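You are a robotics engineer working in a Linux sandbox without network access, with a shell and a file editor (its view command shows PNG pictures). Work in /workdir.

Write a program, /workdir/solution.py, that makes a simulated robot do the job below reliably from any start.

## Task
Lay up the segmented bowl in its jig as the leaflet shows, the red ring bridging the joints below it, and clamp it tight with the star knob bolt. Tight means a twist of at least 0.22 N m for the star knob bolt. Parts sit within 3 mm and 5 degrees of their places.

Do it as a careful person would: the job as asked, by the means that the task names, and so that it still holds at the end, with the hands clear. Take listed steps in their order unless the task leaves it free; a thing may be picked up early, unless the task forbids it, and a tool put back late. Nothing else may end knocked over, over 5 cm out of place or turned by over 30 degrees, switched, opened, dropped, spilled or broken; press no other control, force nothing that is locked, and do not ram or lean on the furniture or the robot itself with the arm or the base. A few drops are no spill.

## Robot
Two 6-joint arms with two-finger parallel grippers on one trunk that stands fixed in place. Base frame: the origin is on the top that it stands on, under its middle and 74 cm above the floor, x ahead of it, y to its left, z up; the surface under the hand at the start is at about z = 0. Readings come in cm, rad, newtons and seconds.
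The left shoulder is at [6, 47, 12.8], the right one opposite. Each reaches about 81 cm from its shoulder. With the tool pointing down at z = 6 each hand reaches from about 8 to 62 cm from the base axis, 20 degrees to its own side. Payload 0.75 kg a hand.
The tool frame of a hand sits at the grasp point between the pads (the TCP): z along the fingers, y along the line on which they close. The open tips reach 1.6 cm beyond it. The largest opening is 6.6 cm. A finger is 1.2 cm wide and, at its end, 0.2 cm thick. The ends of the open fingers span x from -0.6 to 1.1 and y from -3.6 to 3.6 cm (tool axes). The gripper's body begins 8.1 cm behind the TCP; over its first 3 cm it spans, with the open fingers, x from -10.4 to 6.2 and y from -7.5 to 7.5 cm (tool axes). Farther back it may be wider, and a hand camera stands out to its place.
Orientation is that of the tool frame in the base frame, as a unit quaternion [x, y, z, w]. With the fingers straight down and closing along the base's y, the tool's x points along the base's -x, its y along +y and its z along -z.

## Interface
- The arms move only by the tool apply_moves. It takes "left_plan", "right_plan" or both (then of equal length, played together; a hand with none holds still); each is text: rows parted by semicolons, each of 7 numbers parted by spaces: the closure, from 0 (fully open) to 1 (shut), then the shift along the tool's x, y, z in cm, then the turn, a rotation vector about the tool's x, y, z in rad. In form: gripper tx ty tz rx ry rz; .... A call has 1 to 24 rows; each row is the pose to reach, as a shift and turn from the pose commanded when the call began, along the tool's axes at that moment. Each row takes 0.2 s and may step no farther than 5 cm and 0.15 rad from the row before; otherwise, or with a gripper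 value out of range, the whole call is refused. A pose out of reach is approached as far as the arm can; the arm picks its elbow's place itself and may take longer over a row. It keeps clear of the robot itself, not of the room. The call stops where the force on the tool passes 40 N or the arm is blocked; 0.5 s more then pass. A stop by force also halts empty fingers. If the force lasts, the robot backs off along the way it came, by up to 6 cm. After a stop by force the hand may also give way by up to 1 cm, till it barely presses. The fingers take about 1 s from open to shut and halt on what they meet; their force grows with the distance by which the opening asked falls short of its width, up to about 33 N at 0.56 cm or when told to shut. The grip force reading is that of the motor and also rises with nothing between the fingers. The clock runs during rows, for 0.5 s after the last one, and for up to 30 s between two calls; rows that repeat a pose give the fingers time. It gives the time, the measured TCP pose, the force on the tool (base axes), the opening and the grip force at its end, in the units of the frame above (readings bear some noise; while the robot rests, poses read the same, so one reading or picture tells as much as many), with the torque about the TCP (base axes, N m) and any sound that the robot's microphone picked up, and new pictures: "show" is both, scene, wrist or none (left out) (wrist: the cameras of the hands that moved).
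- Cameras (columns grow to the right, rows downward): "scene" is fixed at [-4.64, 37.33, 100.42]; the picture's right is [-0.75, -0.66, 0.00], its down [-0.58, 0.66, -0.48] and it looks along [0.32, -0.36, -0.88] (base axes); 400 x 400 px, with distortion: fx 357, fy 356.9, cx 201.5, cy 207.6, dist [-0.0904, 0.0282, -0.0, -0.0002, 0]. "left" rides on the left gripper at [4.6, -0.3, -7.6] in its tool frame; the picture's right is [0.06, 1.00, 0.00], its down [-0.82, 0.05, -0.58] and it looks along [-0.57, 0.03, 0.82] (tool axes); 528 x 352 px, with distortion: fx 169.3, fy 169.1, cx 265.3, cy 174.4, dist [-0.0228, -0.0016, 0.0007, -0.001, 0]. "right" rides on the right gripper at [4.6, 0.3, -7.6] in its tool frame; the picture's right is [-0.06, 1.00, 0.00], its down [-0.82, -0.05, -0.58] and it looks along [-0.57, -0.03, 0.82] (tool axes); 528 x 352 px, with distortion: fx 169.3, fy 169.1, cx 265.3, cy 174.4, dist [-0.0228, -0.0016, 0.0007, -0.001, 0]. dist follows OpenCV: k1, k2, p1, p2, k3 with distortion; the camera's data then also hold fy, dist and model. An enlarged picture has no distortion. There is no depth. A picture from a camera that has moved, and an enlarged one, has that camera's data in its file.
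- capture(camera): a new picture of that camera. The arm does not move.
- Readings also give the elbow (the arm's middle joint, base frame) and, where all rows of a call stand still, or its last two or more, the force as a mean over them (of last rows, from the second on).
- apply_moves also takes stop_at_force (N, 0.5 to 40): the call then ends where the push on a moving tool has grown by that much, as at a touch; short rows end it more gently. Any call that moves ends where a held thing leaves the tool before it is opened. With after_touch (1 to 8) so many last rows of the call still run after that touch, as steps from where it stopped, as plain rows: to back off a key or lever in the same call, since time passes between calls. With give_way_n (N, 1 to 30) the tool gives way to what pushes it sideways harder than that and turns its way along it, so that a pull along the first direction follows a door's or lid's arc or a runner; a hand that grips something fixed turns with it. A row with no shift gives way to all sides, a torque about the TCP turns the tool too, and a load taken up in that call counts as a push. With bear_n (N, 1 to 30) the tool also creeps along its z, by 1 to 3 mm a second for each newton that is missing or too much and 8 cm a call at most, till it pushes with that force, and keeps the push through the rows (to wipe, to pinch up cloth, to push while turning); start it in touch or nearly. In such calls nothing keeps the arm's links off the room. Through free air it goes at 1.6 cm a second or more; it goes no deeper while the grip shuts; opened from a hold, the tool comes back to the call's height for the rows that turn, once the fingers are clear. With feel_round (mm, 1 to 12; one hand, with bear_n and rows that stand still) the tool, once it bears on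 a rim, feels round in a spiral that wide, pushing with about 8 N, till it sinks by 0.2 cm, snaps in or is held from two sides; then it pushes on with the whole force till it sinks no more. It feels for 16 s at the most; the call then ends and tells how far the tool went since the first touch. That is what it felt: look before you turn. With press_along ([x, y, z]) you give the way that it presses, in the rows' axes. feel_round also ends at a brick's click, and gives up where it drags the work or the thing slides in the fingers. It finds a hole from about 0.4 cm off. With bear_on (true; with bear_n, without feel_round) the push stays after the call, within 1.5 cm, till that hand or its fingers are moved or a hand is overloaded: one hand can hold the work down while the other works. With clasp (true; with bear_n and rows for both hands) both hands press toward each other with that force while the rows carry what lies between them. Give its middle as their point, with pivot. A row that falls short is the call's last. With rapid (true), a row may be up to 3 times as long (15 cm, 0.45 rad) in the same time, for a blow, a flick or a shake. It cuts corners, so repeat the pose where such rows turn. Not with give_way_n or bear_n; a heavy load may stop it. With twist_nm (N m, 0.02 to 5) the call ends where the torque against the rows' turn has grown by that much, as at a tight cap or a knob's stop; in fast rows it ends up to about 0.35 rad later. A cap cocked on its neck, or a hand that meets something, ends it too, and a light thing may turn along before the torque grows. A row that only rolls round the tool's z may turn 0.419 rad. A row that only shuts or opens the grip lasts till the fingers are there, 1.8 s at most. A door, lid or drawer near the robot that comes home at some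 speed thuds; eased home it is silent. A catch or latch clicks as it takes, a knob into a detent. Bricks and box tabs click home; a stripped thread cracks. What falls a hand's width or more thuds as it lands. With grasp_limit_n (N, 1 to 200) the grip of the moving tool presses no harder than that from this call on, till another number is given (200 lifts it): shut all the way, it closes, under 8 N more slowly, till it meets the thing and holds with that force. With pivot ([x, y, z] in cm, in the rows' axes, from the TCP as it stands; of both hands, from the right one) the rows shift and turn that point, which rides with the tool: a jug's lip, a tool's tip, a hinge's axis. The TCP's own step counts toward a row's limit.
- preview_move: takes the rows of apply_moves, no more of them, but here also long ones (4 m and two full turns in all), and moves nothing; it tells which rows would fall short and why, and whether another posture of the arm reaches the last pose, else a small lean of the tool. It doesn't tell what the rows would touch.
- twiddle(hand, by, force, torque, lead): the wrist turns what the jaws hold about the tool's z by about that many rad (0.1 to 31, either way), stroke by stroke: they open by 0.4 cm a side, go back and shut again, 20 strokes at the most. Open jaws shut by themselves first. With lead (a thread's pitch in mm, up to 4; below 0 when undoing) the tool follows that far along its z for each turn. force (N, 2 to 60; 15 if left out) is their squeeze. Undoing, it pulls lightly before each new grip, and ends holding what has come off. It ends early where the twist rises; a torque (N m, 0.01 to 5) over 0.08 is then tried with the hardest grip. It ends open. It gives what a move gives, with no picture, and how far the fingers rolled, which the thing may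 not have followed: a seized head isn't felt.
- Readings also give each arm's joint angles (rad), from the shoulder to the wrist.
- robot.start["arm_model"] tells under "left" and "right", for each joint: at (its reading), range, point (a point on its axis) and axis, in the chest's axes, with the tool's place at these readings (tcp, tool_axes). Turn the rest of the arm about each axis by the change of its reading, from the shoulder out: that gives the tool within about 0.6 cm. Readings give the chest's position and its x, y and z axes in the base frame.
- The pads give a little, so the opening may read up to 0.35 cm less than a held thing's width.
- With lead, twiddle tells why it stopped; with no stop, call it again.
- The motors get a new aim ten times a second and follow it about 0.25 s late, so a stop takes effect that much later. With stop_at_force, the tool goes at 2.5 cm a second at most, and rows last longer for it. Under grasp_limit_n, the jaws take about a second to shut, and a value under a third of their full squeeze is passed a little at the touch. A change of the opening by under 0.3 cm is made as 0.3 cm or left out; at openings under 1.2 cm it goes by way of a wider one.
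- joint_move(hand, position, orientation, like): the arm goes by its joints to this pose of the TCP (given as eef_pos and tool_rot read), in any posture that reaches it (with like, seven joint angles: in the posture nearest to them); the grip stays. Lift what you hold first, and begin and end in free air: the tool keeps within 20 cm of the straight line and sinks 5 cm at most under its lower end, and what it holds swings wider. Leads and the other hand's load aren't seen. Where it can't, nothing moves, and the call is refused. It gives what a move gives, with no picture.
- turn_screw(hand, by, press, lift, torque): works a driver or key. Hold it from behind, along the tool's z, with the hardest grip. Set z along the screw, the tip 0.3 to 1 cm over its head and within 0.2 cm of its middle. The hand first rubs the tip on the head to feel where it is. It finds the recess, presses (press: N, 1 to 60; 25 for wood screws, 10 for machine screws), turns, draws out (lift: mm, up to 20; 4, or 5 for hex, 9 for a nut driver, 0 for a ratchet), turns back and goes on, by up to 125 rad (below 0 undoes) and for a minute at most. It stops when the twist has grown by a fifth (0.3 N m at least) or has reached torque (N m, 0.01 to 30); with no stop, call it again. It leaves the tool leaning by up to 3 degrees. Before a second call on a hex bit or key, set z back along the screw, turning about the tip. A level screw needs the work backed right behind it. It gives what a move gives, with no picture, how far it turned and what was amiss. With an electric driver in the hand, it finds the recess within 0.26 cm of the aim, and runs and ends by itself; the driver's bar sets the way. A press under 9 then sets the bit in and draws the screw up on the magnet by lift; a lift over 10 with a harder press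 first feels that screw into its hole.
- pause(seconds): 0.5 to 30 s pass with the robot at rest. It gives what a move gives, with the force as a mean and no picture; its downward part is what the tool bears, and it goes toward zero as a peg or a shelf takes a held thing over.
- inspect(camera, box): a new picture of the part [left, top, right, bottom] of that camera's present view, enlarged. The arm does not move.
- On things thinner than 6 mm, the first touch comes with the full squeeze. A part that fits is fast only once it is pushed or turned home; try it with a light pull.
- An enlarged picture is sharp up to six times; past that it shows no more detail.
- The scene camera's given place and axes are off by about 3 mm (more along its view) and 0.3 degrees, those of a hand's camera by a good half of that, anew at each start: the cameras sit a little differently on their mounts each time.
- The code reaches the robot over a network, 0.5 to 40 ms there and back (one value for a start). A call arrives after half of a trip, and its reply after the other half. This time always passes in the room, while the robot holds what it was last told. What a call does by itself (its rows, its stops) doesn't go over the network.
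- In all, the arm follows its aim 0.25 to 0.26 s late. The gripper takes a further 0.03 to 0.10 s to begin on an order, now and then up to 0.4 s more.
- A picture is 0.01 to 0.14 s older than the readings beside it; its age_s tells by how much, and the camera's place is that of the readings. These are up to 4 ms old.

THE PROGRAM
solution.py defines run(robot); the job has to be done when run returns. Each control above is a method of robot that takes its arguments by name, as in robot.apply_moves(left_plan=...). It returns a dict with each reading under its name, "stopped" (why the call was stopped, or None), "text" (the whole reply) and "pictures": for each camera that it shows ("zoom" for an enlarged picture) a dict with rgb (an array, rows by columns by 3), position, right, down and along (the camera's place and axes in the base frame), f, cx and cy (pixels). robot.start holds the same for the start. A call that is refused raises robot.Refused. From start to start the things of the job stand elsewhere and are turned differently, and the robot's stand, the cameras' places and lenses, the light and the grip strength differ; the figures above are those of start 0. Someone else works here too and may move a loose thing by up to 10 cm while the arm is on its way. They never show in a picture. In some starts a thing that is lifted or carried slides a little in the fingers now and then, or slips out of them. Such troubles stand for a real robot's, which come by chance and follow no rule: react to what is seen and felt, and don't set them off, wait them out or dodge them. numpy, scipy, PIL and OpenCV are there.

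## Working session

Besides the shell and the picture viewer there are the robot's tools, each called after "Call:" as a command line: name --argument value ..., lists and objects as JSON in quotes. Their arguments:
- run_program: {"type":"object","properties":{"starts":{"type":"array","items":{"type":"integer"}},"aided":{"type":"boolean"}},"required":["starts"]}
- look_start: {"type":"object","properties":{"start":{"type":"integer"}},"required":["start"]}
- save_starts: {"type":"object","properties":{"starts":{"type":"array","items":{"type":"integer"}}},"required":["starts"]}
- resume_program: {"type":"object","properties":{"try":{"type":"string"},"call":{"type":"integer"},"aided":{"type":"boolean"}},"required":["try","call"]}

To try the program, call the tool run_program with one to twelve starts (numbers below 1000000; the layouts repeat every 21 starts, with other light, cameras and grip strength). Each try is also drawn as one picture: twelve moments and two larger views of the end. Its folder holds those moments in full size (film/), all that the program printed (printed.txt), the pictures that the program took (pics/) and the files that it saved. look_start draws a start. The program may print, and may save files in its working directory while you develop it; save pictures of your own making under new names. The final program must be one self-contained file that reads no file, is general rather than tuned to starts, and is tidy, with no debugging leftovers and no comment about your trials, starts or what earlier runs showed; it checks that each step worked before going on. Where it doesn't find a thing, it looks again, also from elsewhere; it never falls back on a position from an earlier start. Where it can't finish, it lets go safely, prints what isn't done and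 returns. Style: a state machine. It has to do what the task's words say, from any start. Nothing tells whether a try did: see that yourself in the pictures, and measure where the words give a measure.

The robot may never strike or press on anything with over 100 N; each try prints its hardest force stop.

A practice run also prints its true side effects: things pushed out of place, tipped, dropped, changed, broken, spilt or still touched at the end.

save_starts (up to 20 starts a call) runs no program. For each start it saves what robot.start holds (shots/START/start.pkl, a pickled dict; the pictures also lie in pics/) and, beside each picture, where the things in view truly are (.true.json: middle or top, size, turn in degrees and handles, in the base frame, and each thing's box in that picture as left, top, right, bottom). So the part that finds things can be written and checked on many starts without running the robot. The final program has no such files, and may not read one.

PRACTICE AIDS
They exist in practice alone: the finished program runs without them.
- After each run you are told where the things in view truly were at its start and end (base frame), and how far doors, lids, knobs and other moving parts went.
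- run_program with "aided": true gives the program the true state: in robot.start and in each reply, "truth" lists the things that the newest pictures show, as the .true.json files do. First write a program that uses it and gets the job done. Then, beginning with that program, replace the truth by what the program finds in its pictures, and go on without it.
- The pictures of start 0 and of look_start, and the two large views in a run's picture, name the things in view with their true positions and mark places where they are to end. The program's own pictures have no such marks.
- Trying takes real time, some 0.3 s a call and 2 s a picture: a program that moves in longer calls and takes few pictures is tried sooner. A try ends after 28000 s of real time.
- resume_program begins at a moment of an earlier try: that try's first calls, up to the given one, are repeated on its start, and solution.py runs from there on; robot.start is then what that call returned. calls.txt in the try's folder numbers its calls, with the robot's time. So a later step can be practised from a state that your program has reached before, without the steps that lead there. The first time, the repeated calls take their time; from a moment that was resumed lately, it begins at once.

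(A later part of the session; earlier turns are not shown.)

Call:
run_program --starts '[0]' --aided true

```text
start 0: the program ran to its end; ended at 0 s after 8 calls; force stops 0; side effects: none; picture: runs/003_start0/film.png
truly, at the start (base frame, cm): dark segment middle [31.3, 27.0, 1.0], turned -41.0 degrees; pale segment middle [25.9, -26.8, 1.0], turned 139.0 degrees; dark segment middle [45.7, -10.3, 1.0], turned 79.0 degrees; pale segment middle [47.3, 13.2, 1.0], turned -161.0 degrees; dark segment middle [45.8, 0.8, 1.0], turned 140.0 degrees; pale segment middle [26.6, 7.9, 1.0], turned 134.0 degrees; dark segment middle [42.4, -39.3, 1.0], turned 21.0 degrees; pale segment middle [52.6, -52.4, 1.0], turned 4.0 degrees; red segment middle [32.3, -36.7, 1.0], turned -69.0 degrees; red segment middle [16.7, 30.6, 1.0], turned -63.0 degrees; red segment middle [12.1, 5.8, 1.0], turned 58.0 degrees; red segment middle [54.1, 22.4, 1.0], turned -31.0 degrees; red segment middle [17.3, -21.7, 1.0], turned -19.0 degrees; red segment middle [30.9, -55.7, 1.0], turned 118.0 degrees; red segment middle [28.8, 17.5, 1.0], turned -36.0 degrees; bowl foot middle [46.3, 36.4, 1.4], turned -90.0 degrees
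truly, at the end (base frame, cm): dark segment middle [31.3, 27.0, 1.0], turned -41.0 degrees; pale segment middle [25.9, -26.8, 1.0], turned 139.0 degrees; dark segment middle [45.7, -10.3, 1.0], turned 79.0 degrees; pale segment middle [47.3, 13.2, 1.0], turned -161.0 degrees; dark segment middle [45.8, 0.8, 1.0], turned 140.0 degrees; pale segment middle [26.6, 7.9, 1.0], turned 134.0 degrees; dark segment middle [42.4, -39.3, 1.0], turned 21.0 degrees; pale segment middle [52.6, -52.4, 1.0], turned 4.0 degrees; red segment middle [32.3, -36.7, 1.0], turned -69.0 degrees; red segment middle [16.7, 30.6, 1.0], turned -63.0 degrees; red segment middle [12.1, 5.8, 1.0], turned 58.0 degrees; red segment middle [54.1, 22.4, 1.0], turned -31.0 degrees; red segment middle [17.3, -21.7, 1.0], turned -19.0 degrees; red segment middle [30.9, -55.7, 1.0], turned 118.0 degrees; red segment middle [28.8, 17.5, 1.0], turned -36.0 degrees; bowl foot middle [46.3, 36.4, 1.4], turned -90.0 degrees
truth', 'pictures']
{'position': array([30.09, -6.15, 28.94]), 'right': array([ 0.0563,  0.9983, -0.0129]), 'down': array([ 0.823 , -0.0391,  0.5666]), 'along': array([ 0.5651, -0.0425, -0.8239]), 'f': 578.9, 'cx': 30.2, 'cy': -277.2, 'age_s': 0.024, 'rgb': (354, 528, 3)} None ['stopped', 'text', '3.42 times; it has an f, cx and cy of its own', 'truth', 'pictures']
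{'position': array([30.09, -6.15, 28.94]), 'right': array([ 0.0564,  0.9983, -0.0129]), 'down': array([ 0.823 , -0.0391,  0.5666]), 'along': array([ 0.5651, -0.0425, -0.8239]), 'f': 489.0, 'cx': 279.0, 'cy': 21.2, 'age_s': 0.021, 'rgb': (354, 528, 3)} None ['stopped', 'text', '2.89 times; it has an f, cx and cy of its own', 'truth', 'pictures']
{'position': array([30.09, -6.15, 28.94]), 'right': array([ 0.0564,  0.9983, -0.0129]), 'down': array([ 0.823 , -0.0391,  0.5666]), 'along': array([ 0.5651, -0.0425, -0.8239]), 'f': 859.0, 'cx': 859.8, 'cy': 330.3, 'age_s': 0.028, 'rgb': (354, 528, 3)} None ['stopped', 'text', '5.07 times; it has an f, cx and cy of its own', 'truth', 'pictures']
{'position': array([30.09, -6.15, 28.94]), 'right': array([ 0.0564,  0.9983, -0.0129]), 'down': array([ 0.823 , -0.0391,  0.5666]), 'along': array([ 0.5651, -0.0425, -0.8239]), 'f': 908.9, 'cx': 1550.3, 'cy': 379.2, 'age_s': 0.024, 'rgb': (354, 528, 3)} None ['stopped', 'text', '5.37 times; it has an f, cx and cy of its own', 'truth', 'pictures']
{'position': array([30.09, -6.15, 28.93]), 'right': array([ 0.0564,  0.9983, -0.0128]), 'down': array([ 0.823 , -0.0392,  0.5666]), 'along': array([ 0.5651, -0.0425, -0.8239]), 'f': 902.3, 'cx': 1668.0, 'cy': 1090.4, 'age_s': 0.021, 'rgb': (354, 528, 3)} None ['stopped', 'text', '5.33 times; it has an f, cx and cy of its own', 'truth', 'pictures']
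{'position': array([30.09, -6.15, 28.93]), 'right': array([ 0.0564,  0.9983, -0.0125]), 'down': array([ 0.8229, -0.0394,  0.5668]), 'along': array([ 0.5653, -0.0423, -0.8238]), 'f': 394.0, 'cx': 276.1, 'cy': 422.7, 'age_s': 0.051, 'rgb': (354, 528, 3)} None ['stopped', 'text', '2.33 times; it has an f, cx and cy of its own', 'truth', 'pictures']
{'position': array([29.82, 23.4 , 29.18]), 'right': array([-0.0569,  0.9983,  0.0111]), 'down': array([0.8233, 0.0406, 0.5661]), 'along': array([ 0.5647,  0.0413, -0.8243]), 'f': 738.9, 'cx': 22.0, 'cy': 241.1, 'age_s': 0.051, 'rgb': (354, 528, 3)} None ['stopped', 'text', '4.36 times; it has an f, cx and cy of its own', 'truth', 'pictures']
4.36 times; it has an f, cx and cy of its own
```

```bash
cd /workdir; ls runs/003_start0 runs/003_start0/*/; head -c 4500 runs/003_start0/printed.txt | tail -c 1500; cat runs/003_start0/calls.txt; python3 -c "
import cv2,numpy as np,glob
d='runs/003_start0/'
fs=sorted(glob.glob(d+'**/z*.png',recursive=True)); print(fs)
ims=[cv2.imread(f) for f in fs]
g=np.vstack([np.hstack([ims[1],ims[0],ims[2]]),np.hstack(ims[3:6]),np.hstack([ims[6],ims[7],ims[7]*0])])
cv2.imwrite('v/a.png',g)"
```

```text
runs/003_start0:
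calls.txt
film
film.png
pics
printed.txt
solution.py
z0.png
z1.png
z2.png
z3.png
z4.png
z5.png
z6.png
z7.png

runs/003_start0/film/:
00_0s.png
01_0s.png
02_0s.png
03_0s.png
04_0s.png
05_0s.png
06_0s.png
07_0s.png
08_0s.png
09_0s.png
10_0s.png
11_0s.png

runs/003_start0/pics/:
000_left.json
000_left.png
000_right.json
000_right.png
000_scene.json
000_scene.png
001_zoom.json
001_zoom.png
002_zoom.json
002_zoom.png
003_zoom.json
003_zoom.png
004_zoom.json
004_zoom.png
005_zoom.json
005_zoom.png
006_zoom.json
006_zoom.png
007_zoom.json
007_zoom.png
008_zoom.json
008_zoom.png
: 279.0, 'cy': 21.2, 'age_s': 0.021, 'rgb': (354, 528, 3)} None ['stopped', 'text', '2.89 times; it has an f, cx and cy of its own', 'truth', 'pictures']
{'position': array([30.09, -6.15, 28.94]), 'right': array([ 0.0564,  0.9983, -0.0129]), 'down': array([ 0.823 , -0.0391,  0.5666]), 'along': array([ 0.5651, -0.0425, -0.8239]), 'f': 859.0, 'cx': 859.8, 'cy': 330.3, 'age_s': 0.028, 'rgb': (354, 528, 3)} None ['stopped', 'text', '5.07 times; it has an f, cx and cy of its own', 'truth', 'pictures']
{'position': array([30.09, -6.15, 28.94]), 'right': array([ 0.0564,  0.9983, -0.0129]), 'down': array([ 0.823 , -0.0391,  0.5666]), 'along': array([ 0.5651, -0.0425, -0.8239]), 'f': 908.9, 'cx': 1550.3, 'cy': 379.2, 'age_s': 0.024, 'rgb': (354, 528, 3)} None ['stopped', 'text', '5.37 times; it has an f, cx and cy of its own', 'truth', 'pictures']
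{'position': array([30.09, -6.15, 28.93]), 'right': array([ 0.0564,  0.9983, -0.0128]), 'down': array([ 0.823 , -0.0392,  0.5666]), 'along': array([ 0.5651, -0.0425, -0.8239]), 'f': 902.3, 'cx': 1668.0, 'cy': 1090.4, 'age_s': 0.021, 'rgb': (354, 528, 3)} None ['stopped', 'text', '5.33 times; it has an f, cx and cy of its own', 'truth', 'pictures']
{'position': array([30.09, -6.15, 28.93]), 'right': array([ 0.0564,  0.9983, -0.0125]), 'down': array([ 0.8229, -0.0394,  0.5668]), 'along': array([ 0.5653, -0.0423, -0.8238]), 'f': 394.0, 'cx': 276.1, 'cy': 422.7, 'age_s': 0.051, 'rgb': (354, 528, 3)} None ['stopped', 'text', '2.33 times; it has a1 0.0 s inspect
2 0.1 s inspect
3 0.1 s inspect
4 0.1 s inspect
5 0.2 s inspect
6 0.2 s inspect
7 0.2 s inspect
8 0.3 s inspect
['runs/003_start0/z0.png', 'runs/003_start0/z1.png', 'runs/003_start0/z2.png', 'runs/003_start0/z3.png', 'runs/003_start0/z4.png', 'runs/003_start0/z5.png', 'runs/003_start0/z6.png', 'runs/003_start0/z7.png']
```

View /workdir/v/a.png

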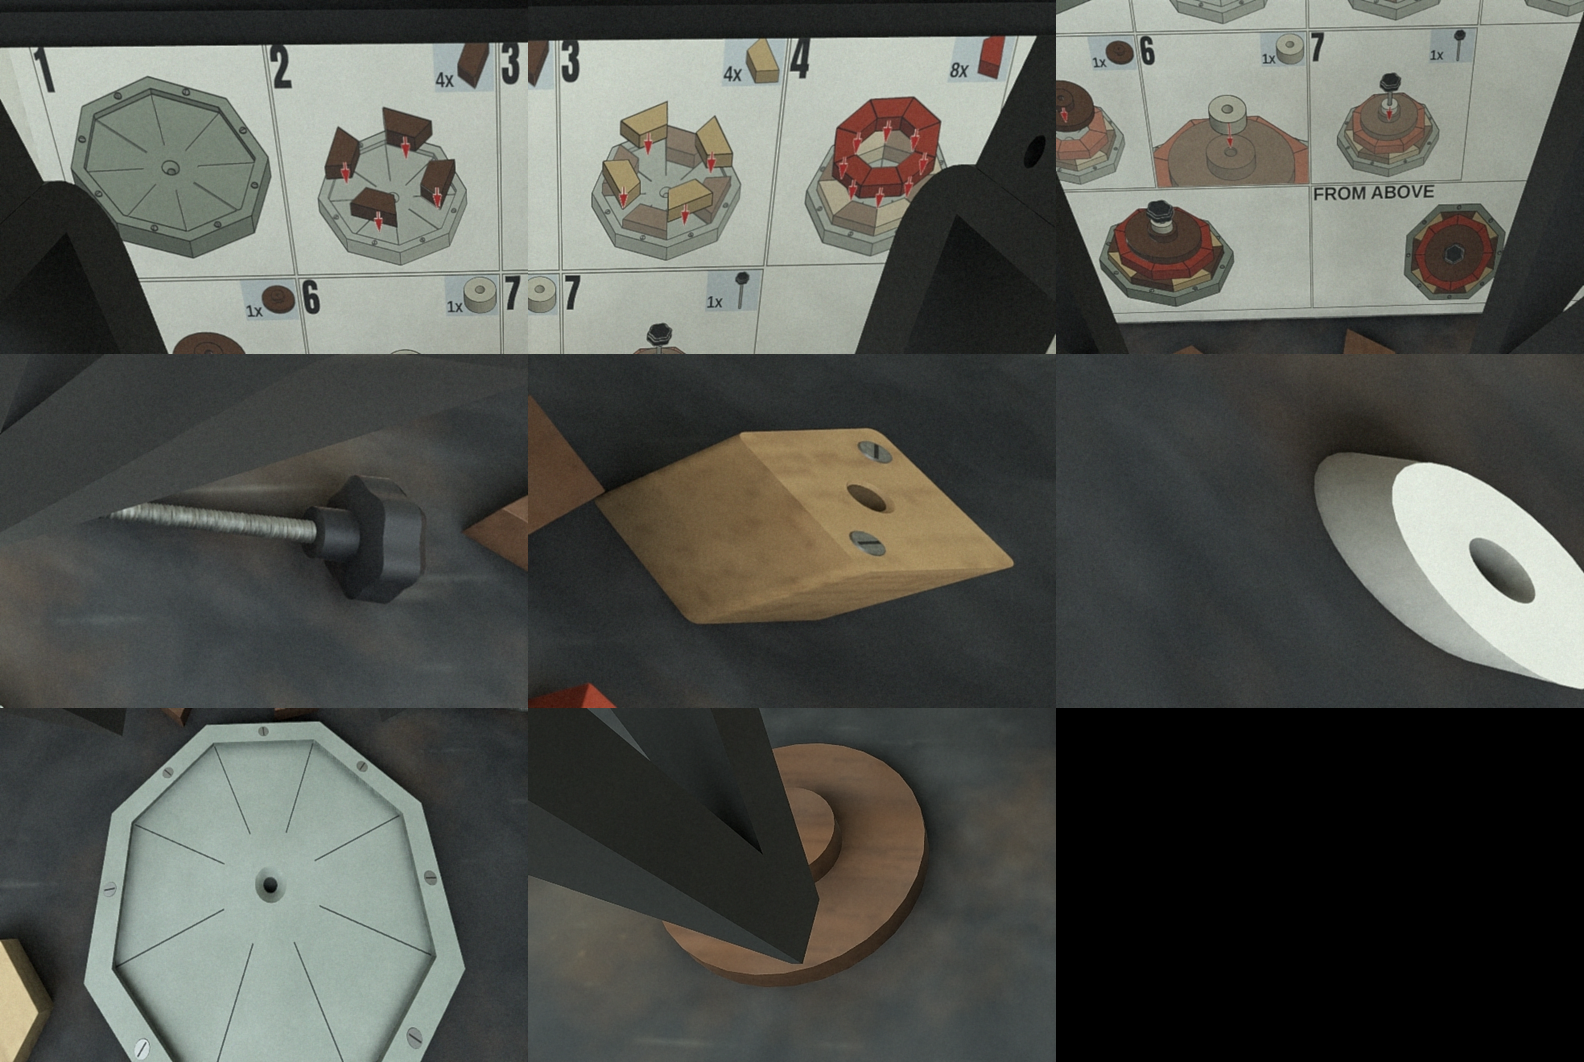

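View /workdir/runs/003_start0/film.png

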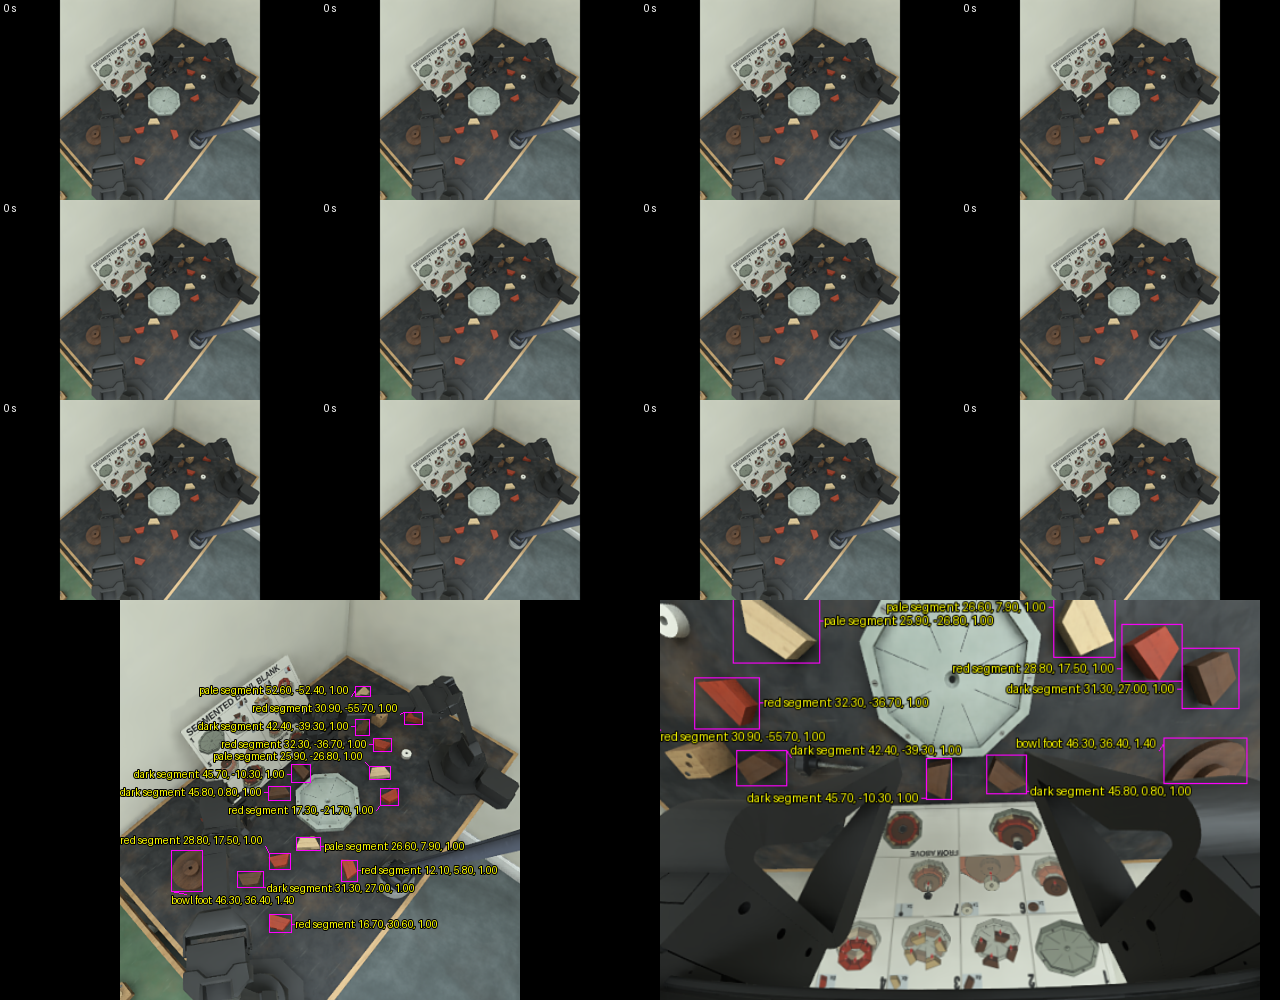

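```bash
cd /workdir; python3 -c "
import json,collections
for i in range(20):
    names=collections.Counter()
    ex={}
    for c in ['scene','left','right']:
        t=json.load(open(f'shots/{i}/pics/000_{c}.true.json'))
        for o in t['things']:
            if c=='scene': names[o['name']]+=1
            if 'segment' not in o['name']: ex[o['name']]={k:v for k,v in o.items() if k not in('box','name')}
    print(i,dict(names)); print('   ',ex)
"; head -c 3000 runs/003_start0/printed.txt | tail -c 900; grep -n "apply_moves" runs/003_start0/printed.txt | cut -c1-600
```

```text
0 {'dark segment': 4, 'pale segment': 4, 'red segment': 7, 'bowl foot': 1}
    {'bowl foot': {'centre': [46.3, 36.4, 1.4], 'size': [12.0, 12.0, 2.8], 'yaw': -90.0, 'tilt': 0, 'foot_top_z': [0.0, 2.8]}}
1 {'dark segment': 4, 'pale segment': 4, 'red segment': 8}
    {}
2 {'dark segment': 4, 'pale segment': 4, 'red segment': 8}
    {}
3 {'dark segment': 4, 'pale segment': 4, 'red segment': 8}
    {}
4 {'dark segment': 4, 'pale segment': 4, 'red segment': 8}
    {}
5 {'dark segment': 4, 'pale segment': 4, 'red segment': 8}
    {}
6 {'dark segment': 4, 'pale segment': 4, 'red segment': 8}
    {}
7 {'dark segment': 4, 'pale segment': 4, 'red segment': 8}
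    {}
8 {'dark segment': 4, 'pale segment': 4, 'red segment': 8}
    {}
9 {'dark segment': 4, 'pale segment': 4, 'red segment': 8}
    {}
10 {'dark segment': 4, 'pale segment': 4, 'red segment': 8}
    {}
11 {'dark segment': 4, 'pale segment': 4, 'red segment': 7, 'bowl foot': 1}
    {'bowl foot': {'centre': [36.7, 51.5, 1.4], 'size': [12.0, 12.0, 2.8], 'yaw': -40.0, 'tilt': 0, 'foot_top_z': [0.0, 2.8]}}
12 {'dark segment': 4, 'pale segment': 4, 'red segment': 8}
    {}
13 {'dark segment': 4, 'pale segment': 4, 'red segment': 8}
    {}
14 {'dark segment': 4, 'pale segment': 4, 'red segment': 8}
    {}
15 {'dark segment': 4, 'pale segment': 4, 'red segment': 8}
    {}
16 {'dark segment': 4, 'pale segment': 4, 'red segment': 8}
    {}
17 {'dark segment': 4, 'pale segment': 4, 'red segment': 8}
    {}
18 {'dark segment': 4, 'pale segment': 4, 'red segment': 8}
    {}
19 {'dark segment': 4, 'pale segment': 4, 'red segment': 8}
    {}
 'start']
{'position': array([30.09, -6.15, 28.94]), 'right': array([ 0.0562,  0.9983, -0.0129]), 'down': array([ 0.823 , -0.039 ,  0.5666]), 'along': array([ 0.5651, -0.0425, -0.8239]), 'f': 583.1, 'cx': 498.7, 'cy': -279.3, 'age_s': 0.028, 'rgb': (354, 528, 3)} None ['stopped', 'text', '3.44 times; it has an f, cx and cy of its own', 'truth', 'pictures']
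{'position': array([30.09, -6.15, 28.94]), 'right': array([ 0.0563,  0.9983, -0.0129]), 'down': array([ 0.823 , -0.0391,  0.5666]), 'along': array([ 0.5651, -0.0425, -0.8239]), 'f': 578.9, 'cx': 30.2, 'cy': -277.2, 'age_s': 0.024, 'rgb': (354, 528, 3)} None ['stopped', 'text', '3.42 times; it has an f, cx and cy of its own', 'truth', 'pictures']
{'position': array([30.09, -6.15, 28.94]), 'right': array([ 0.0564,  0.9983, -0.0129]), 'down': array([ 0.823 , -0.0391,  0.5666]), 'along': array([ 0.5651, -0.0425, -0.8239]), 'f': 489.0, 'cx'
```

```bash
cd /workdir; cat > solution.py <<'E'
import numpy as np, cv2, pickle
from scipy.spatial.transform import Rotation as Ro
LOG=[]
def run(robot):
    def call(name,**kw):
        r=getattr(robot,name)(**kw); LOG.append((name,kw,r)); return r
    LOG.append(('start',{},robot.start))
    print([m for m in dir(robot) if not m.startswith('_')])
    for c,b in [('right',[100,120,200,170]),('right',[0,110,60,170]),('right',[0,0,40,45]),('right',[230,40,290,100])]:
        r=call('inspect',camera=c,box=b)
        print([(t['name'],t['centre'],t['size']) for t in r['truth']] if isinstance(r['truth'],list) else [(t['name'],t['centre'],t['size']) for t in r['truth']['things']])
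    def mv(d,n=1,g=0,show='none'):
        rows=';'.join(f"{g} "+' '.join(f'{x*(i+1)/n:.4f}' for x in d) for i in range(n))
        r=call('apply_moves',right_plan=rows,show=show)
        print(d,r['time'],r['right_eef_pos'],r['right_tool_rot'],r['right_joint angles'],r['right_wrist_force'])
        return r
    r=mv([0,0,0,0,0,0]); print(r['text']); print(list(r))
    r=mv([0,0,12,0,0,0],6,show='wrist')
    mv([0,0,0,0,0,0])
    for ax in range(3):
        for s in [1]*8+[-1]*16+[1]*8:
            d=[0]*6; d[ax]=0.1*s; mv(d)
    r=call('preview_move',right_plan='0 -40 0 0 0 0 0'); print(r['text'])
    r=call('pause',seconds=2); print(r['text'])
    pickle.dump(LOG,open('log.pkl','wb'))
E
```

```text
(no output)
```

Call:
run_program --starts '[0]' --aided true

```text
start 0: the program ran to its end; ended at 76 s after 105 calls; force stops 0; side effects: none; picture: runs/004_start0/film.png
truly, at the start (base frame, cm): dark segment middle [31.3, 27.0, 1.0], turned -41.0 degrees; pale segment middle [25.9, -26.8, 1.0], turned 139.0 degrees; dark segment middle [45.7, -10.3, 1.0], turned 79.0 degrees; pale segment middle [47.3, 13.2, 1.0], turned -161.0 degrees; dark segment middle [45.8, 0.8, 1.0], turned 140.0 degrees; pale segment middle [26.6, 7.9, 1.0], turned 134.0 degrees; dark segment middle [42.4, -39.3, 1.0], turned 21.0 degrees; pale segment middle [52.6, -52.4, 1.0], turned 4.0 degrees; red segment middle [32.3, -36.7, 1.0], turned -69.0 degrees; red segment middle [16.7, 30.6, 1.0], turned -63.0 degrees; red segment middle [12.1, 5.8, 1.0], turned 58.0 degrees; red segment middle [54.1, 22.4, 1.0], turned -31.0 degrees; red segment middle [17.3, -21.7, 1.0], turned -19.0 degrees; red segment middle [30.9, -55.7, 1.0], turned 118.0 degrees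; red segment middle [28.8, 17.5, 1.0], turned -36.0 degrees; bowl foot middle [46.3, 36.4, 1.4], turned -90.0 degrees
truly, at the end (base frame, cm): dark segment middle [31.3, 27.0, 1.0], turned -41.0 degrees; pale segment middle [25.9, -26.8, 1.0], turned 139.0 degrees; dark segment middle [45.7, -10.3, 1.0], turned 79.0 degrees; pale segment middle [47.3, 13.2, 1.0], turned -161.0 degrees; dark segment middle [45.8, 0.8, 1.0], turned 140.0 degrees; pale segment middle [26.6, 7.9, 1.0], turned 134.0 degrees; dark segment middle [42.4, -39.3, 1.0], turned 21.0 degrees; pale segment middle [52.6, -52.4, 1.0], turned 4.0 degrees; red segment middle [32.3, -36.7, 1.0], turned -69.0 degrees; red segment middle [16.7, 30.6, 1.0], turned -63.0 degrees; red segment middle [12.1, 5.8, 1.0], turned 58.0 degrees; red segment middle [50.8, -36.6, 1.0], turned 3.0 degrees; red segment middle [54.1, 22.4, 1.0], turned -31.0 degrees; red segment middle [17.3, -21.7, 1.0], turned -19.0 degrees; red segment middle [28.8, 17.5, 1.0], turned -36.0 degrees; bowl foot middle [46.3, 36.4, 1.4], turned -90.0 degrees
 -0.6]
[0, 0, -0.1, 0, 0, 0] 66.5 [34.62, -6.82, 9.65] [-0.002, 1.0, -0.009, -0.008] [0.951, 0.534, 0.0, 1.237, 0.003, 1.393, 0.946] [-1.3, -2.3, -0.8]
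[0, 0, -0.1, 0, 0, 0] 67.3 [34.63, -6.81, 9.78] [-0.002, 1.0, -0.009, -0.008] [0.951, 0.534, 0.0, 1.234, 0.003, 1.398, 0.946] [-1.6, -1.4, -0.1]
[0, 0, -0.1, 0, 0, 0] 68.0 [34.62, -6.78, 9.93] [-0.002, 1.0, -0.009, -0.008] [0.951, 0.534, 0.0, 1.229, 0.003, 1.401, 0.946] [-1.8, -1.5, -1.1]
[0, 0, 0.1, 0, 0, 0] 68.8 [34.62, -6.78, 9.94] [-0.002, 1.0, -0.009, -0.008] [0.951, 0.534, 0.0, 1.229, 0.003, 1.401, 0.946] [0.4, 0.1, 0.2]
[0, 0, 0.1, 0, 0, 0] 69.5 [34.62, -6.78, 9.94] [-0.002, 1.0, -0.009, -0.007] [0.951, 0.534, 0.0, 1.229, 0.003, 1.401, 0.946] [-0.3, 0.5, -0.1]
[0, 0, 0.1, 0, 0, 0] 70.2 [34.62, -6.77, 9.95] [-0.002, 1.0, -0.009, -0.007] [0.951, 0.534, 0.0, 1.229, 0.003, 1.401, 0.946] [0.4, -0.9, 0.1]
[0, 0, 0.1, 0, 0, 0] 71.0 [34.68, -6.7, 9.93] [-0.002, 1.0, -0.007, -0.006] [0.951, 0.534, 0.0, 1.229, 0.003, 1.398, 0.946] [1.5, 0.4, -0.5]
[0, 0, 0.1, 0, 0, 0] 71.7 [34.71, -6.67, 9.92] [-0.002, 1.0, -0.006, -0.005] [0.951, 0.534, 0.0, 1.229, 0.003, 1.395, 0.946] [1.0, 1.0, 1.1]
[0, 0, 0.1, 0, 0, 0] 72.4 [34.75, -6.63, 9.88] [-0.002, 1.0, -0.005, -0.005] [0.951, 0.534, 0.0, 1.23, 0.003, 1.393, 0.946] [1.2, 0.8, 1.9]
[0, 0, 0.1, 0, 0, 0] 73.2 [34.68, -6.66, 9.71] [-0.002, 1.0, -0.005, -0.005] [0.951, 0.532, 0.0, 1.237, 0.003, 1.386, 0.946] [1.5, 0.8, 1.4]
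[0, 0, 0.1, 0, 0, 0] 73.9 [34.69, -6.71, 9.58] [-0.002, 1.0, -0.005, -0.005] [0.951, 0.532, 0.0, 1.241, 0.003, 1.382, 0.946] [0.9, 2.7, 1.2]
right hand would fall short: row 1 (row 1: the arm is stretched; short by 27.1 cm and 0.0 rad; no clear posture reaches the last pose from here)
time: 76.4
left_eef_pos: [34.32, 23.85, 21.57]
left_tool_rot: [0.001, 1.0, 0.004, -0.006]
left_wrist_force: [0.2, 0.2, 0.7]
left_mean force: [0.04, -0.06, 0.05]
left_wrist_torque: [-0.01, -0.01, -0.02]
left_grip_width: 6.6
left_grip_force: 0.1
left_joint angles: [0.684, 0.031, 0.0, 1.576, 0.002, 1.55, 0.682]
left_elbow: [11.32, 42.69, 42.59]
right_eef_pos: [34.68, -6.71, 9.55]
right_tool_rot: [-0.002, 1.0, -0.005, -0.005]
right_wrist_force: [0.6, 0.8, 0.7]
right_mean force: [0.66, 0.8, 0.64]
right_wrist_torque: [-0.04, 0.06, 0.01]
right_grip_width: 6.6
right_grip_force: 0.0
right_joint angles: [0.951, 0.534, 0.0, 1.243, 0.003, 1.382, 0.946]
right_elbow: [17.8, -30.39, 35.61]
chest position: [-0.0, 0.02, 12.8]
chest axes: [[1.0, 0.0, 0.0], [0.0, 1.0, 0.0], [0.0, 0.0, 1.0]]
```

```bash
cd /workdir; head -6 runs/004_start0/printed.txt | cut -c1-900; python3 -c "
import pickle,numpy as np
np.set_printoptions(precision=2,suppress=True,linewidth=200)
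L=pickle.load(open('runs/004_start0/log.pkl','rb'))
import matplotlib
" ; python3 -c "
import pickle,numpy as np
np.set_printoptions(precision=3,suppress=True,linewidth=200)
L=pickle.load(open('runs/004_start0/log.pkl','rb'))
c=np.zeros(3)
for n,k,r in L:
    if n=='apply_moves':
        d=np.array(k['right_plan'].split(';')[-1].split(),float)[1:4]; c+=d*[-1,1,-1]
        print(c.round(1),r['right_eef_pos'],np.array(r['right_joint angles'])[[0,1,3,4,5,6]],r['right_wrist_force'])
" | sed -n '1,70p'
```

```text
['Refused', 'start']
[('dark segment', [31.3, 27.0, 1.0], [3.4, 7.1, 2.0]), ('pale segment', [25.9, -26.8, 1.0], [3.4, 7.1, 2.0]), ('dark segment', [45.7, -10.3, 1.0], [3.4, 7.1, 2.0]), ('pale segment', [47.3, 13.2, 1.0], [3.4, 7.1, 2.0]), ('dark segment', [45.8, 0.8, 1.0], [3.4, 7.1, 2.0]), ('pale segment', [26.6, 7.9, 1.0], [3.4, 7.1, 2.0]), ('dark segment', [42.4, -39.3, 1.0], [3.4, 7.1, 2.0]), ('pale segment', [52.6, -52.4, 1.0], [3.4, 7.1, 2.0]), ('red segment', [32.3, -36.7, 1.0], [3.2, 6.2, 2.0]), ('red segment', [16.7, 30.6, 1.0], [3.2, 6.2, 2.0]), ('red segment', [12.1, 5.8, 1.0], [3.2, 6.2, 2.0]), ('red segment', [54.1, 22.4, 1.0], [3.2, 6.2, 2.0]), ('red segment', [17.3, -21.7, 1.0], [3.2, 6.2, 2.0]), ('red segment', [30.9, -55.7, 1.0], [3.2, 6.2, 2.0]), ('red segment', [28.8, 17.5, 1.0], [3.2, 6.2, 2.0]), ('bowl foot', [46.3, 36.4, 1.4], [12.0, 12.0, 2.8])]
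[('dark segment', [31.3, 27.0, 1.0], [3.4, 7.1, 2.0]), ('pale segment', [25.9, -26.8, 1.0], [3.4, 7.1, 2.0]), ('dark segment', [45.7, -10.3, 1.0], [3.4, 7.1, 2.0]), ('pale segment', [47.3, 13.2, 1.0], [3.4, 7.1, 2.0]), ('dark segment', [45.8, 0.8, 1.0], [3.4, 7.1, 2.0]), ('pale segment', [26.6, 7.9, 1.0], [3.4, 7.1, 2.0]), ('dark segment', [42.4, -39.3, 1.0], [3.4, 7.1, 2.0]), ('pale segment', [52.6, -52.4, 1.0], [3.4, 7.1, 2.0]), ('red segment', [32.3, -36.7, 1.0], [3.2, 6.2, 2.0]), ('red segment', [16.7, 30.6, 1.0], [3.2, 6.2, 2.0]), ('red segment', [12.1, 5.8, 1.0], [3.2, 6.2, 2.0]), ('red segment', [54.1, 22.4, 1.0], [3.2, 6.2, 2.0]), ('red segment', [17.3, -21.7, 1.0], [3.2, 6.2, 2.0]), ('red segment', [30.9, -55.7, 1.0], [3.2, 6.2, 2.0]), ('red segment', [28.8, 17.5, 1.0], [3.2, 6.2, 2.0]), ('bowl foot', [46.3, 36.4, 1.4], [12.0, 12.0, 2.8])]
[('dark segment', [31.3, 27.0, 1.0], [3.4, 7.1, 2.0]), ('pale segment', [25.9, -26.8, 1.0], [3.4, 7.1, 2.0]), ('dark segment', [45.7, -10.3, 1.0], [3.4, 7.1, 2.0]), ('pale segment', [47.3, 13.2, 1.0], [3.4, 7.1, 2.0]), ('dark segment', [45.8, 0.8, 1.0], [3.4, 7.1, 2.0]), ('pale segment', [26.6, 7.9, 1.0], [3.4, 7.1, 2.0]), ('dark segment', [42.4, -39.3, 1.0], [3.4, 7.1, 2.0]), ('pale segment', [52.6, -52.4, 1.0], [3.4, 7.1, 2.0]), ('red segment', [32.3, -36.7, 1.0], [3.2, 6.2, 2.0]), ('red segment', [16.7, 30.6, 1.0], [3.2, 6.2, 2.0]), ('red segment', [12.1, 5.8, 1.0], [3.2, 6.2, 2.0]), ('red segment', [54.1, 22.4, 1.0], [3.2, 6.2, 2.0]), ('red segment', [17.3, -21.7, 1.0], [3.2, 6.2, 2.0]), ('red segment', [30.9, -55.7, 1.0], [3.2, 6.2, 2.0]), ('red segment', [28.8, 17.5, 1.0], [3.2, 6.2, 2.0]), ('bowl foot', [46.3, 36.4, 1.4], [12.0, 12.0, 2.8])]
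[('dark segment', [31.3, 27.0, 1.0], [3.4, 7.1, 2.0]), ('pale segment', [25.9, -26.8, 1.0], [3.4, 7.1, 2.0]), ('dark segment', [45.7, -10.3, 1.0], [3.4, 7.1, 2.0]), ('pale segment', [47.3, 13.2, 1.0], [3.4, 7.1, 2.0]), ('dark segment', [45.8, 0.8, 1.0], [3.4, 7.1, 2.0]), ('pale segment', [26.6, 7.9, 1.0], [3.4, 7.1, 2.0]), ('dark segment', [42.4, -39.3, 1.0], [3.4, 7.1, 2.0]), ('pale segment', [52.6, -52.4, 1.0], [3.4, 7.1, 2.0]), ('red segment', [32.3, -36.7, 1.0], [3.2, 6.2, 2.0]), ('red segment', [16.7, 30.6, 1.0], [3.2, 6.2, 2.0]), ('red segment', [12.1, 5.8, 1.0], [3.2, 6.2, 2.0]), ('red segment', [54.1, 22.4, 1.0], [3.2, 6.2, 2.0]), ('red segment', [17.3, -21.7, 1.0], [3.2, 6.2, 2.0]), ('red segment', [30.9, -55.7, 1.0], [3.2, 6.2, 2.0]), ('red segment', [28.8, 17.5, 1.0], [3.2, 6.2, 2.0]), ('bowl foot', [46.3, 36.4, 1.4], [12.0, 12.0, 2.8])]
[0, 0, 0, 0, 0, 0] 0.8 [34.76, -6.49, 21.36] [-0.002, 1.0, -0.005, -0.004] [0.955, 0.541, 0.0, 0.833, 0.0, 1.782, 0.949] [2.2, 3.1, 2.1]
[0. 0. 0.] [34.76, -6.49, 21.36] [0.955 0.541 0.833 0.    1.782 0.949] [2.2, 3.1, 2.1]
[  0.   0. -12.] [34.8, -6.53, 9.96] [0.951 0.534 1.227 0.002 1.389 0.948] [-0.1, 0.3, 1.8]
[  0.   0. -12.] [34.8, -6.53, 9.91] [0.951 0.534 1.229 0.002 1.388 0.948] [0.3, 0.4, 1.5]
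[ -0.1   0.  -12. ] [34.78, -6.58, 9.84] [0.951 0.534 1.23  0.002 1.388 0.948] [0.9, 0.7, 0.9]
[ -0.2   0.  -12. ] [34.7, -6.66, 9.62] [0.951 0.534 1.239 0.002 1.382 0.948] [1.4, 2.0, 0.8]
[ -0.3   0.  -12. ] [34.58, -6.65, 9.48] [0.955 0.534 1.244 0.002 1.379 0.949] [1.6, 1.7, 1.3]
[ -0.4   0.  -12. ] [34.43, -6.68, 9.34] [0.956 0.534 1.25  0.002 1.379 0.951] [2.5, 3.2, 0.8]
[ -0.5   0.  -12. ] [34.36, -6.64, 9.33] [0.958 0.532 1.25  0.002 1.377 0.955] [2.4, 2.6, 0.8]
[ -0.6   0.  -12. ] [34.18, -6.67, 9.19] [0.96  0.532 1.255 0.002 1.377 0.956] [1.7, 3.2, -0.3]
[ -0.7   0.  -12. ] [34.06, -6.63, 9.08] [0.963 0.532 1.258 0.002 1.375 0.958] [1.9, 2.7, 0.1]
[ -0.8   0.  -12. ] [33.93, -6.63, 9.02] [0.965 0.532 1.262 0.002 1.374 0.962] [3.3, 3.1, -0.3]
[ -0.7   0.  -12. ] [33.92, -6.63, 9.02] [0.965 0.532 1.262 0.002 1.374 0.962] [1.9, 2.3, -0.6]
[ -0.6   0.  -12. ] [33.92, -6.63, 9.03] [0.965 0.532 1.262 0.002 1.374 0.962] [0.9, 1.5, 0.0]
[ -0.5   0.  -12. ] [34.0, -6.7, 9.04] [0.963 0.532 1.262 0.002 1.374 0.958] [-0.4, 0.7, 0.2]
[ -0.4   0.  -12. ] [34.0, -6.7, 9.05] [0.963 0.532 1.262 0.002 1.374 0.958] [-0.1, 0.6, -0.1]
[ -0.3   0.  -12. ] [34.13, -6.75, 9.06] [0.96  0.532 1.262 0.002 1.374 0.956] [-0.7, -1.2, -0.9]
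[ -0.2   0.  -12. ] [34.26, -6.82, 9.08] [0.958 0.532 1.26  0.002 1.374 0.953] [-1.5, -1.6, -1.0]
[ -0.1   0.  -12. ] [34.33, -6.77, 9.21] [0.956 0.532 1.257 0.002 1.375 0.951] [-0.9, -1.9, -1.1]
[ -0.   0. -12.] [34.44, -6.68, 9.35] [0.956 0.532 1.251 0.002 1.375 0.951] [-2.1, -2.6, -0.4]
[  0.1   0.  -12. ] [34.6, -6.68, 9.52] [0.953 0.532 1.244 0.002 1.379 0.948] [-2.3, -3.9, -1.0]
[  0.2   0.  -12. ] [34.61, -6.66, 9.54] [0.953 0.532 1.244 0.002 1.379 0.948] [-2.6, -3.7, -0.3]
[  0.3   0.  -12. ] [34.7, -6.73, 9.56] [0.951 0.532 1.243 0.002 1.379 0.946] [-1.8, -3.6, -0.2]
[  0.4   0.  -12. ] [34.77, -6.7, 9.65] [0.949 0.532 1.239 0.002 1.381 0.944] [-2.0, -3.1, -0.1]
[  0.5   0.  -12. ] [34.92, -6.63, 9.61] [0.948 0.538 1.232 0.002 1.384 0.942] [-1.9, -3.6, -0.9]
[  0.6   0.  -12. ] [35.01, -6.71, 9.62] [0.946 0.538 1.23  0.002 1.386 0.941] [-1.9, -3.4, -0.7]
[  0.7   0.  -12. ] [35.13, -6.71, 9.57] [0.944 0.541 1.227 0.002 1.386 0.939] [-2.3, -3.3, -1.1]
[  0.8   0.  -12. ] [35.23, -6.6, 9.55] [0.944 0.546 1.22  0.002 1.389 0.939] [-2.2, -4.1, -0.7]
[  0.7   0.  -12. ] [35.28, -6.65, 9.56] [0.942 0.546 1.218 0.002 1.389 0.937] [-0.6, -2.2, 0.8]
[  0.6   0.  -12. ] [35.27, -6.66, 9.54] [0.942 0.546 1.218 0.002 1.389 0.937] [-0.2, -0.6, 0.2]
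[  0.5   0.  -12. ] [35.27, -6.66, 9.54] [0.942 0.546 1.218 0.002 1.389 0.937] [-0.3, 0.4, 0.7]
[  0.4   0.  -12. ] [35.15, -6.75, 9.36] [0.942 0.546 1.225 0.002 1.388 0.939] [1.2, 1.9, -0.5]
[  0.3   0.  -12. ] [35.03, -6.72, 9.29] [0.946 0.546 1.227 0.002 1.388 0.941] [1.0, 2.6, 1.1]
[  0.2   0.  -12. ] [35.02, -6.72, 9.28] [0.946 0.546 1.229 0.002 1.388 0.941] [1.5, 3.1, 1.0]
[  0.1   0.  -12. ] [34.91, -6.68, 9.24] [0.948 0.546 1.23  0.002 1.388 0.942] [2.0, 2.6, 0.8]
[  0.   0. -12.] [34.78, -6.68, 9.14] [0.949 0.546 1.236 0.002 1.384 0.946] [1.5, 3.1, -0.1]
[  0.    0.1 -12. ] [34.73, -6.65, 9.13] [0.951 0.546 1.236 0.002 1.384 0.948] [1.1, 1.8, -0.1]
[  0.    0.2 -12. ] [34.7, -6.66, 9.1] [0.951 0.546 1.236 0.002 1.384 0.948] [-0.9, -0.6, -0.5]
[  0.    0.3 -12. ] [34.68, -6.64, 9.11] [0.953 0.546 1.236 0.002 1.384 0.948] [-1.1, -1.6, -1.2]
[  0.    0.4 -12. ] [34.67, -6.62, 9.13] [0.953 0.546 1.234 0.002 1.384 0.948] [-1.3, -1.1, -0.3]
[  0.    0.5 -12. ] [34.7, -6.37, 9.41] [0.955 0.546 1.225 0.002 1.386 0.951] [-2.3, -3.3, -1.5]
[  0.    0.6 -12. ] [34.72, -6.31, 9.52] [0.956 0.546 1.222 0.002 1.388 0.951] [-2.8, -3.7, 0.1]
[  0.    0.7 -12. ] [34.68, -6.27, 9.53] [0.956 0.546 1.222 0.002 1.388 0.953] [-2.0, -1.5, -0.5]
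[  0.    0.8 -12. ] [34.73, -6.16, 9.55] [0.956 0.55  1.215 0.002 1.391 0.953] [-3.2, -4.2, -1.1]
[  0.    0.7 -12. ] [34.73, -6.15, 9.55] [0.956 0.55  1.215 0.002 1.391 0.953] [-2.4, -3.5, -0.5]
[  0.    0.6 -12. ] [34.73, -6.15, 9.55] [0.956 0.55  1.215 0.002 1.391 0.953] [-1.4, -0.3, 0.1]
[  0.    0.5 -12. ] [34.73, -6.15, 9.55] [0.956 0.55  1.213 0.002 1.391 0.953] [0.5, -0.9, 0.4]
[  0.    0.4 -12. ] [34.73, -6.15, 9.54] [0.956 0.55  1.215 0.002 1.391 0.953] [0.4, 1.3, 0.3]
[  0.    0.3 -12. ] [34.72, -6.16, 9.54] [0.956 0.55  1.215 0.002 1.391 0.953] [0.9, 1.7, 0.4]
[  0.    0.2 -12. ] [34.6, -6.33, 9.31] [0.956 0.55  1.222 0.002 1.391 0.953] [2.4, 2.8, 1.0]
[  0.    0.1 -12. ] [34.52, -6.48, 9.04] [0.956 0.55  1.232 0.002 1.386 0.951] [1.9, 3.0, 1.8]
[  0.   0. -12.] [34.52, -6.55, 9.0] [0.956 0.55  1.234 0.002 1.386 0.951] [2.6, 2.8, -0.7]
[  0.   -0.1 -12. ] [34.54, -6.62, 8.86] [0.955 0.548 1.239 0.002 1.382 0.949] [2.7, 3.2, 0.5]
[  0.   -0.2 -12. ] [34.52, -6.74, 8.73] [0.955 0.548 1.244 0.002 1.381 0.948] [2.3, 3.9, 0.0]
[  0.   -0.3 -12. ] [34.49, -6.88, 8.57] [0.953 0.546 1.253 0.002 1.377 0.948] [3.1, 4.9, -1.7]
[  0.   -0.4 -12. ] [34.55, -7.05, 8.6] [0.949 0.543 1.26  0.002 1.375 0.944] [3.7, 4.9, 0.1]
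[  0.   -0.5 -12. ] [34.6, -7.09, 8.61] [0.948 0.541 1.26  0.002 1.374 0.942] [3.5, 3.9, 0.0]
[  0.   -0.6 -12. ] [34.58, -7.2, 8.65] [0.948 0.538 1.265 0.002 1.374 0.942] [2.9, 4.9, -0.2]
[  0.   -0.7 -12. ] [34.54, -7.28, 8.63] [0.948 0.534 1.272 0.002 1.37  0.942] [3.5, 5.4, 0.3]
[  0.   -0.8 -12. ] [34.5, -7.39, 8.63] [0.946 0.531 1.278 0.002 1.367 0.941] [2.8, 4.4, -0.4]
[  0.   -0.7 -12. ] [34.5, -7.39, 8.63] [0.946 0.531 1.279 0.002 1.367 0.941] [1.9, 4.1, -1.0]
[  0.   -0.6 -12. ] [34.5, -7.39, 8.65] [0.946 0.531 1.279 0.002 1.367 0.941] [1.4, 1.2, -1.6]
[  0.   -0.5 -12. ] [34.54, -7.33, 8.7] [0.946 0.531 1.276 0.002 1.367 0.941] [-0.4, -1.0, -1.4]
[  0.   -0.4 -12. ] [34.57, -7.28, 8.84] [0.946 0.529 1.272 0.002 1.37  0.941] [-1.0, -1.3, -1.3]
[  0.   -0.3 -12. ] [34.63, -7.18, 9.01] [0.946 0.529 1.267 0.002 1.37  0.942] [-1.3, -3.1, -1.5]
[  0.   -0.2 -12. ] [34.69, -7.06, 9.23] [0.948 0.529 1.258 0.002 1.374 0.942] [-1.3, -3.4, -0.7]
[  0.   -0.1 -12. ] [34.68, -7.01, 9.28] [0.948 0.529 1.257 0.002 1.375 0.944] [-2.0, -2.6, -0.6]
[  0.  -0. -12.] [34.71, -6.88, 9.45] [0.949 0.531 1.251 0.002 1.375 0.944] [-2.0, -2.5, -1.5]
[  0.   -0.  -12.1] [34.66, -6.83, 9.46] [0.949 0.531 1.251 0.002 1.375 0.946] [-1.8, -2.6, -0.5]
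[  0.   -0.  -12.2] [34.68, -6.83, 9.47] [0.949 0.531 1.25  0.002 1.377 0.946] [-0.8, -1.7, -0.9]
[  0.   -0.  -12.3] [34.7, -6.81, 9.46] [0.949 0.531 1.25  0.002 1.375 0.946] [-0.6, -0.6, 0.3]Traceback (most recent call last):
  File "<string>", line 5, in <module>
    import matplotlib
ModuleNotFoundError: No module named 'matplotlib'
```

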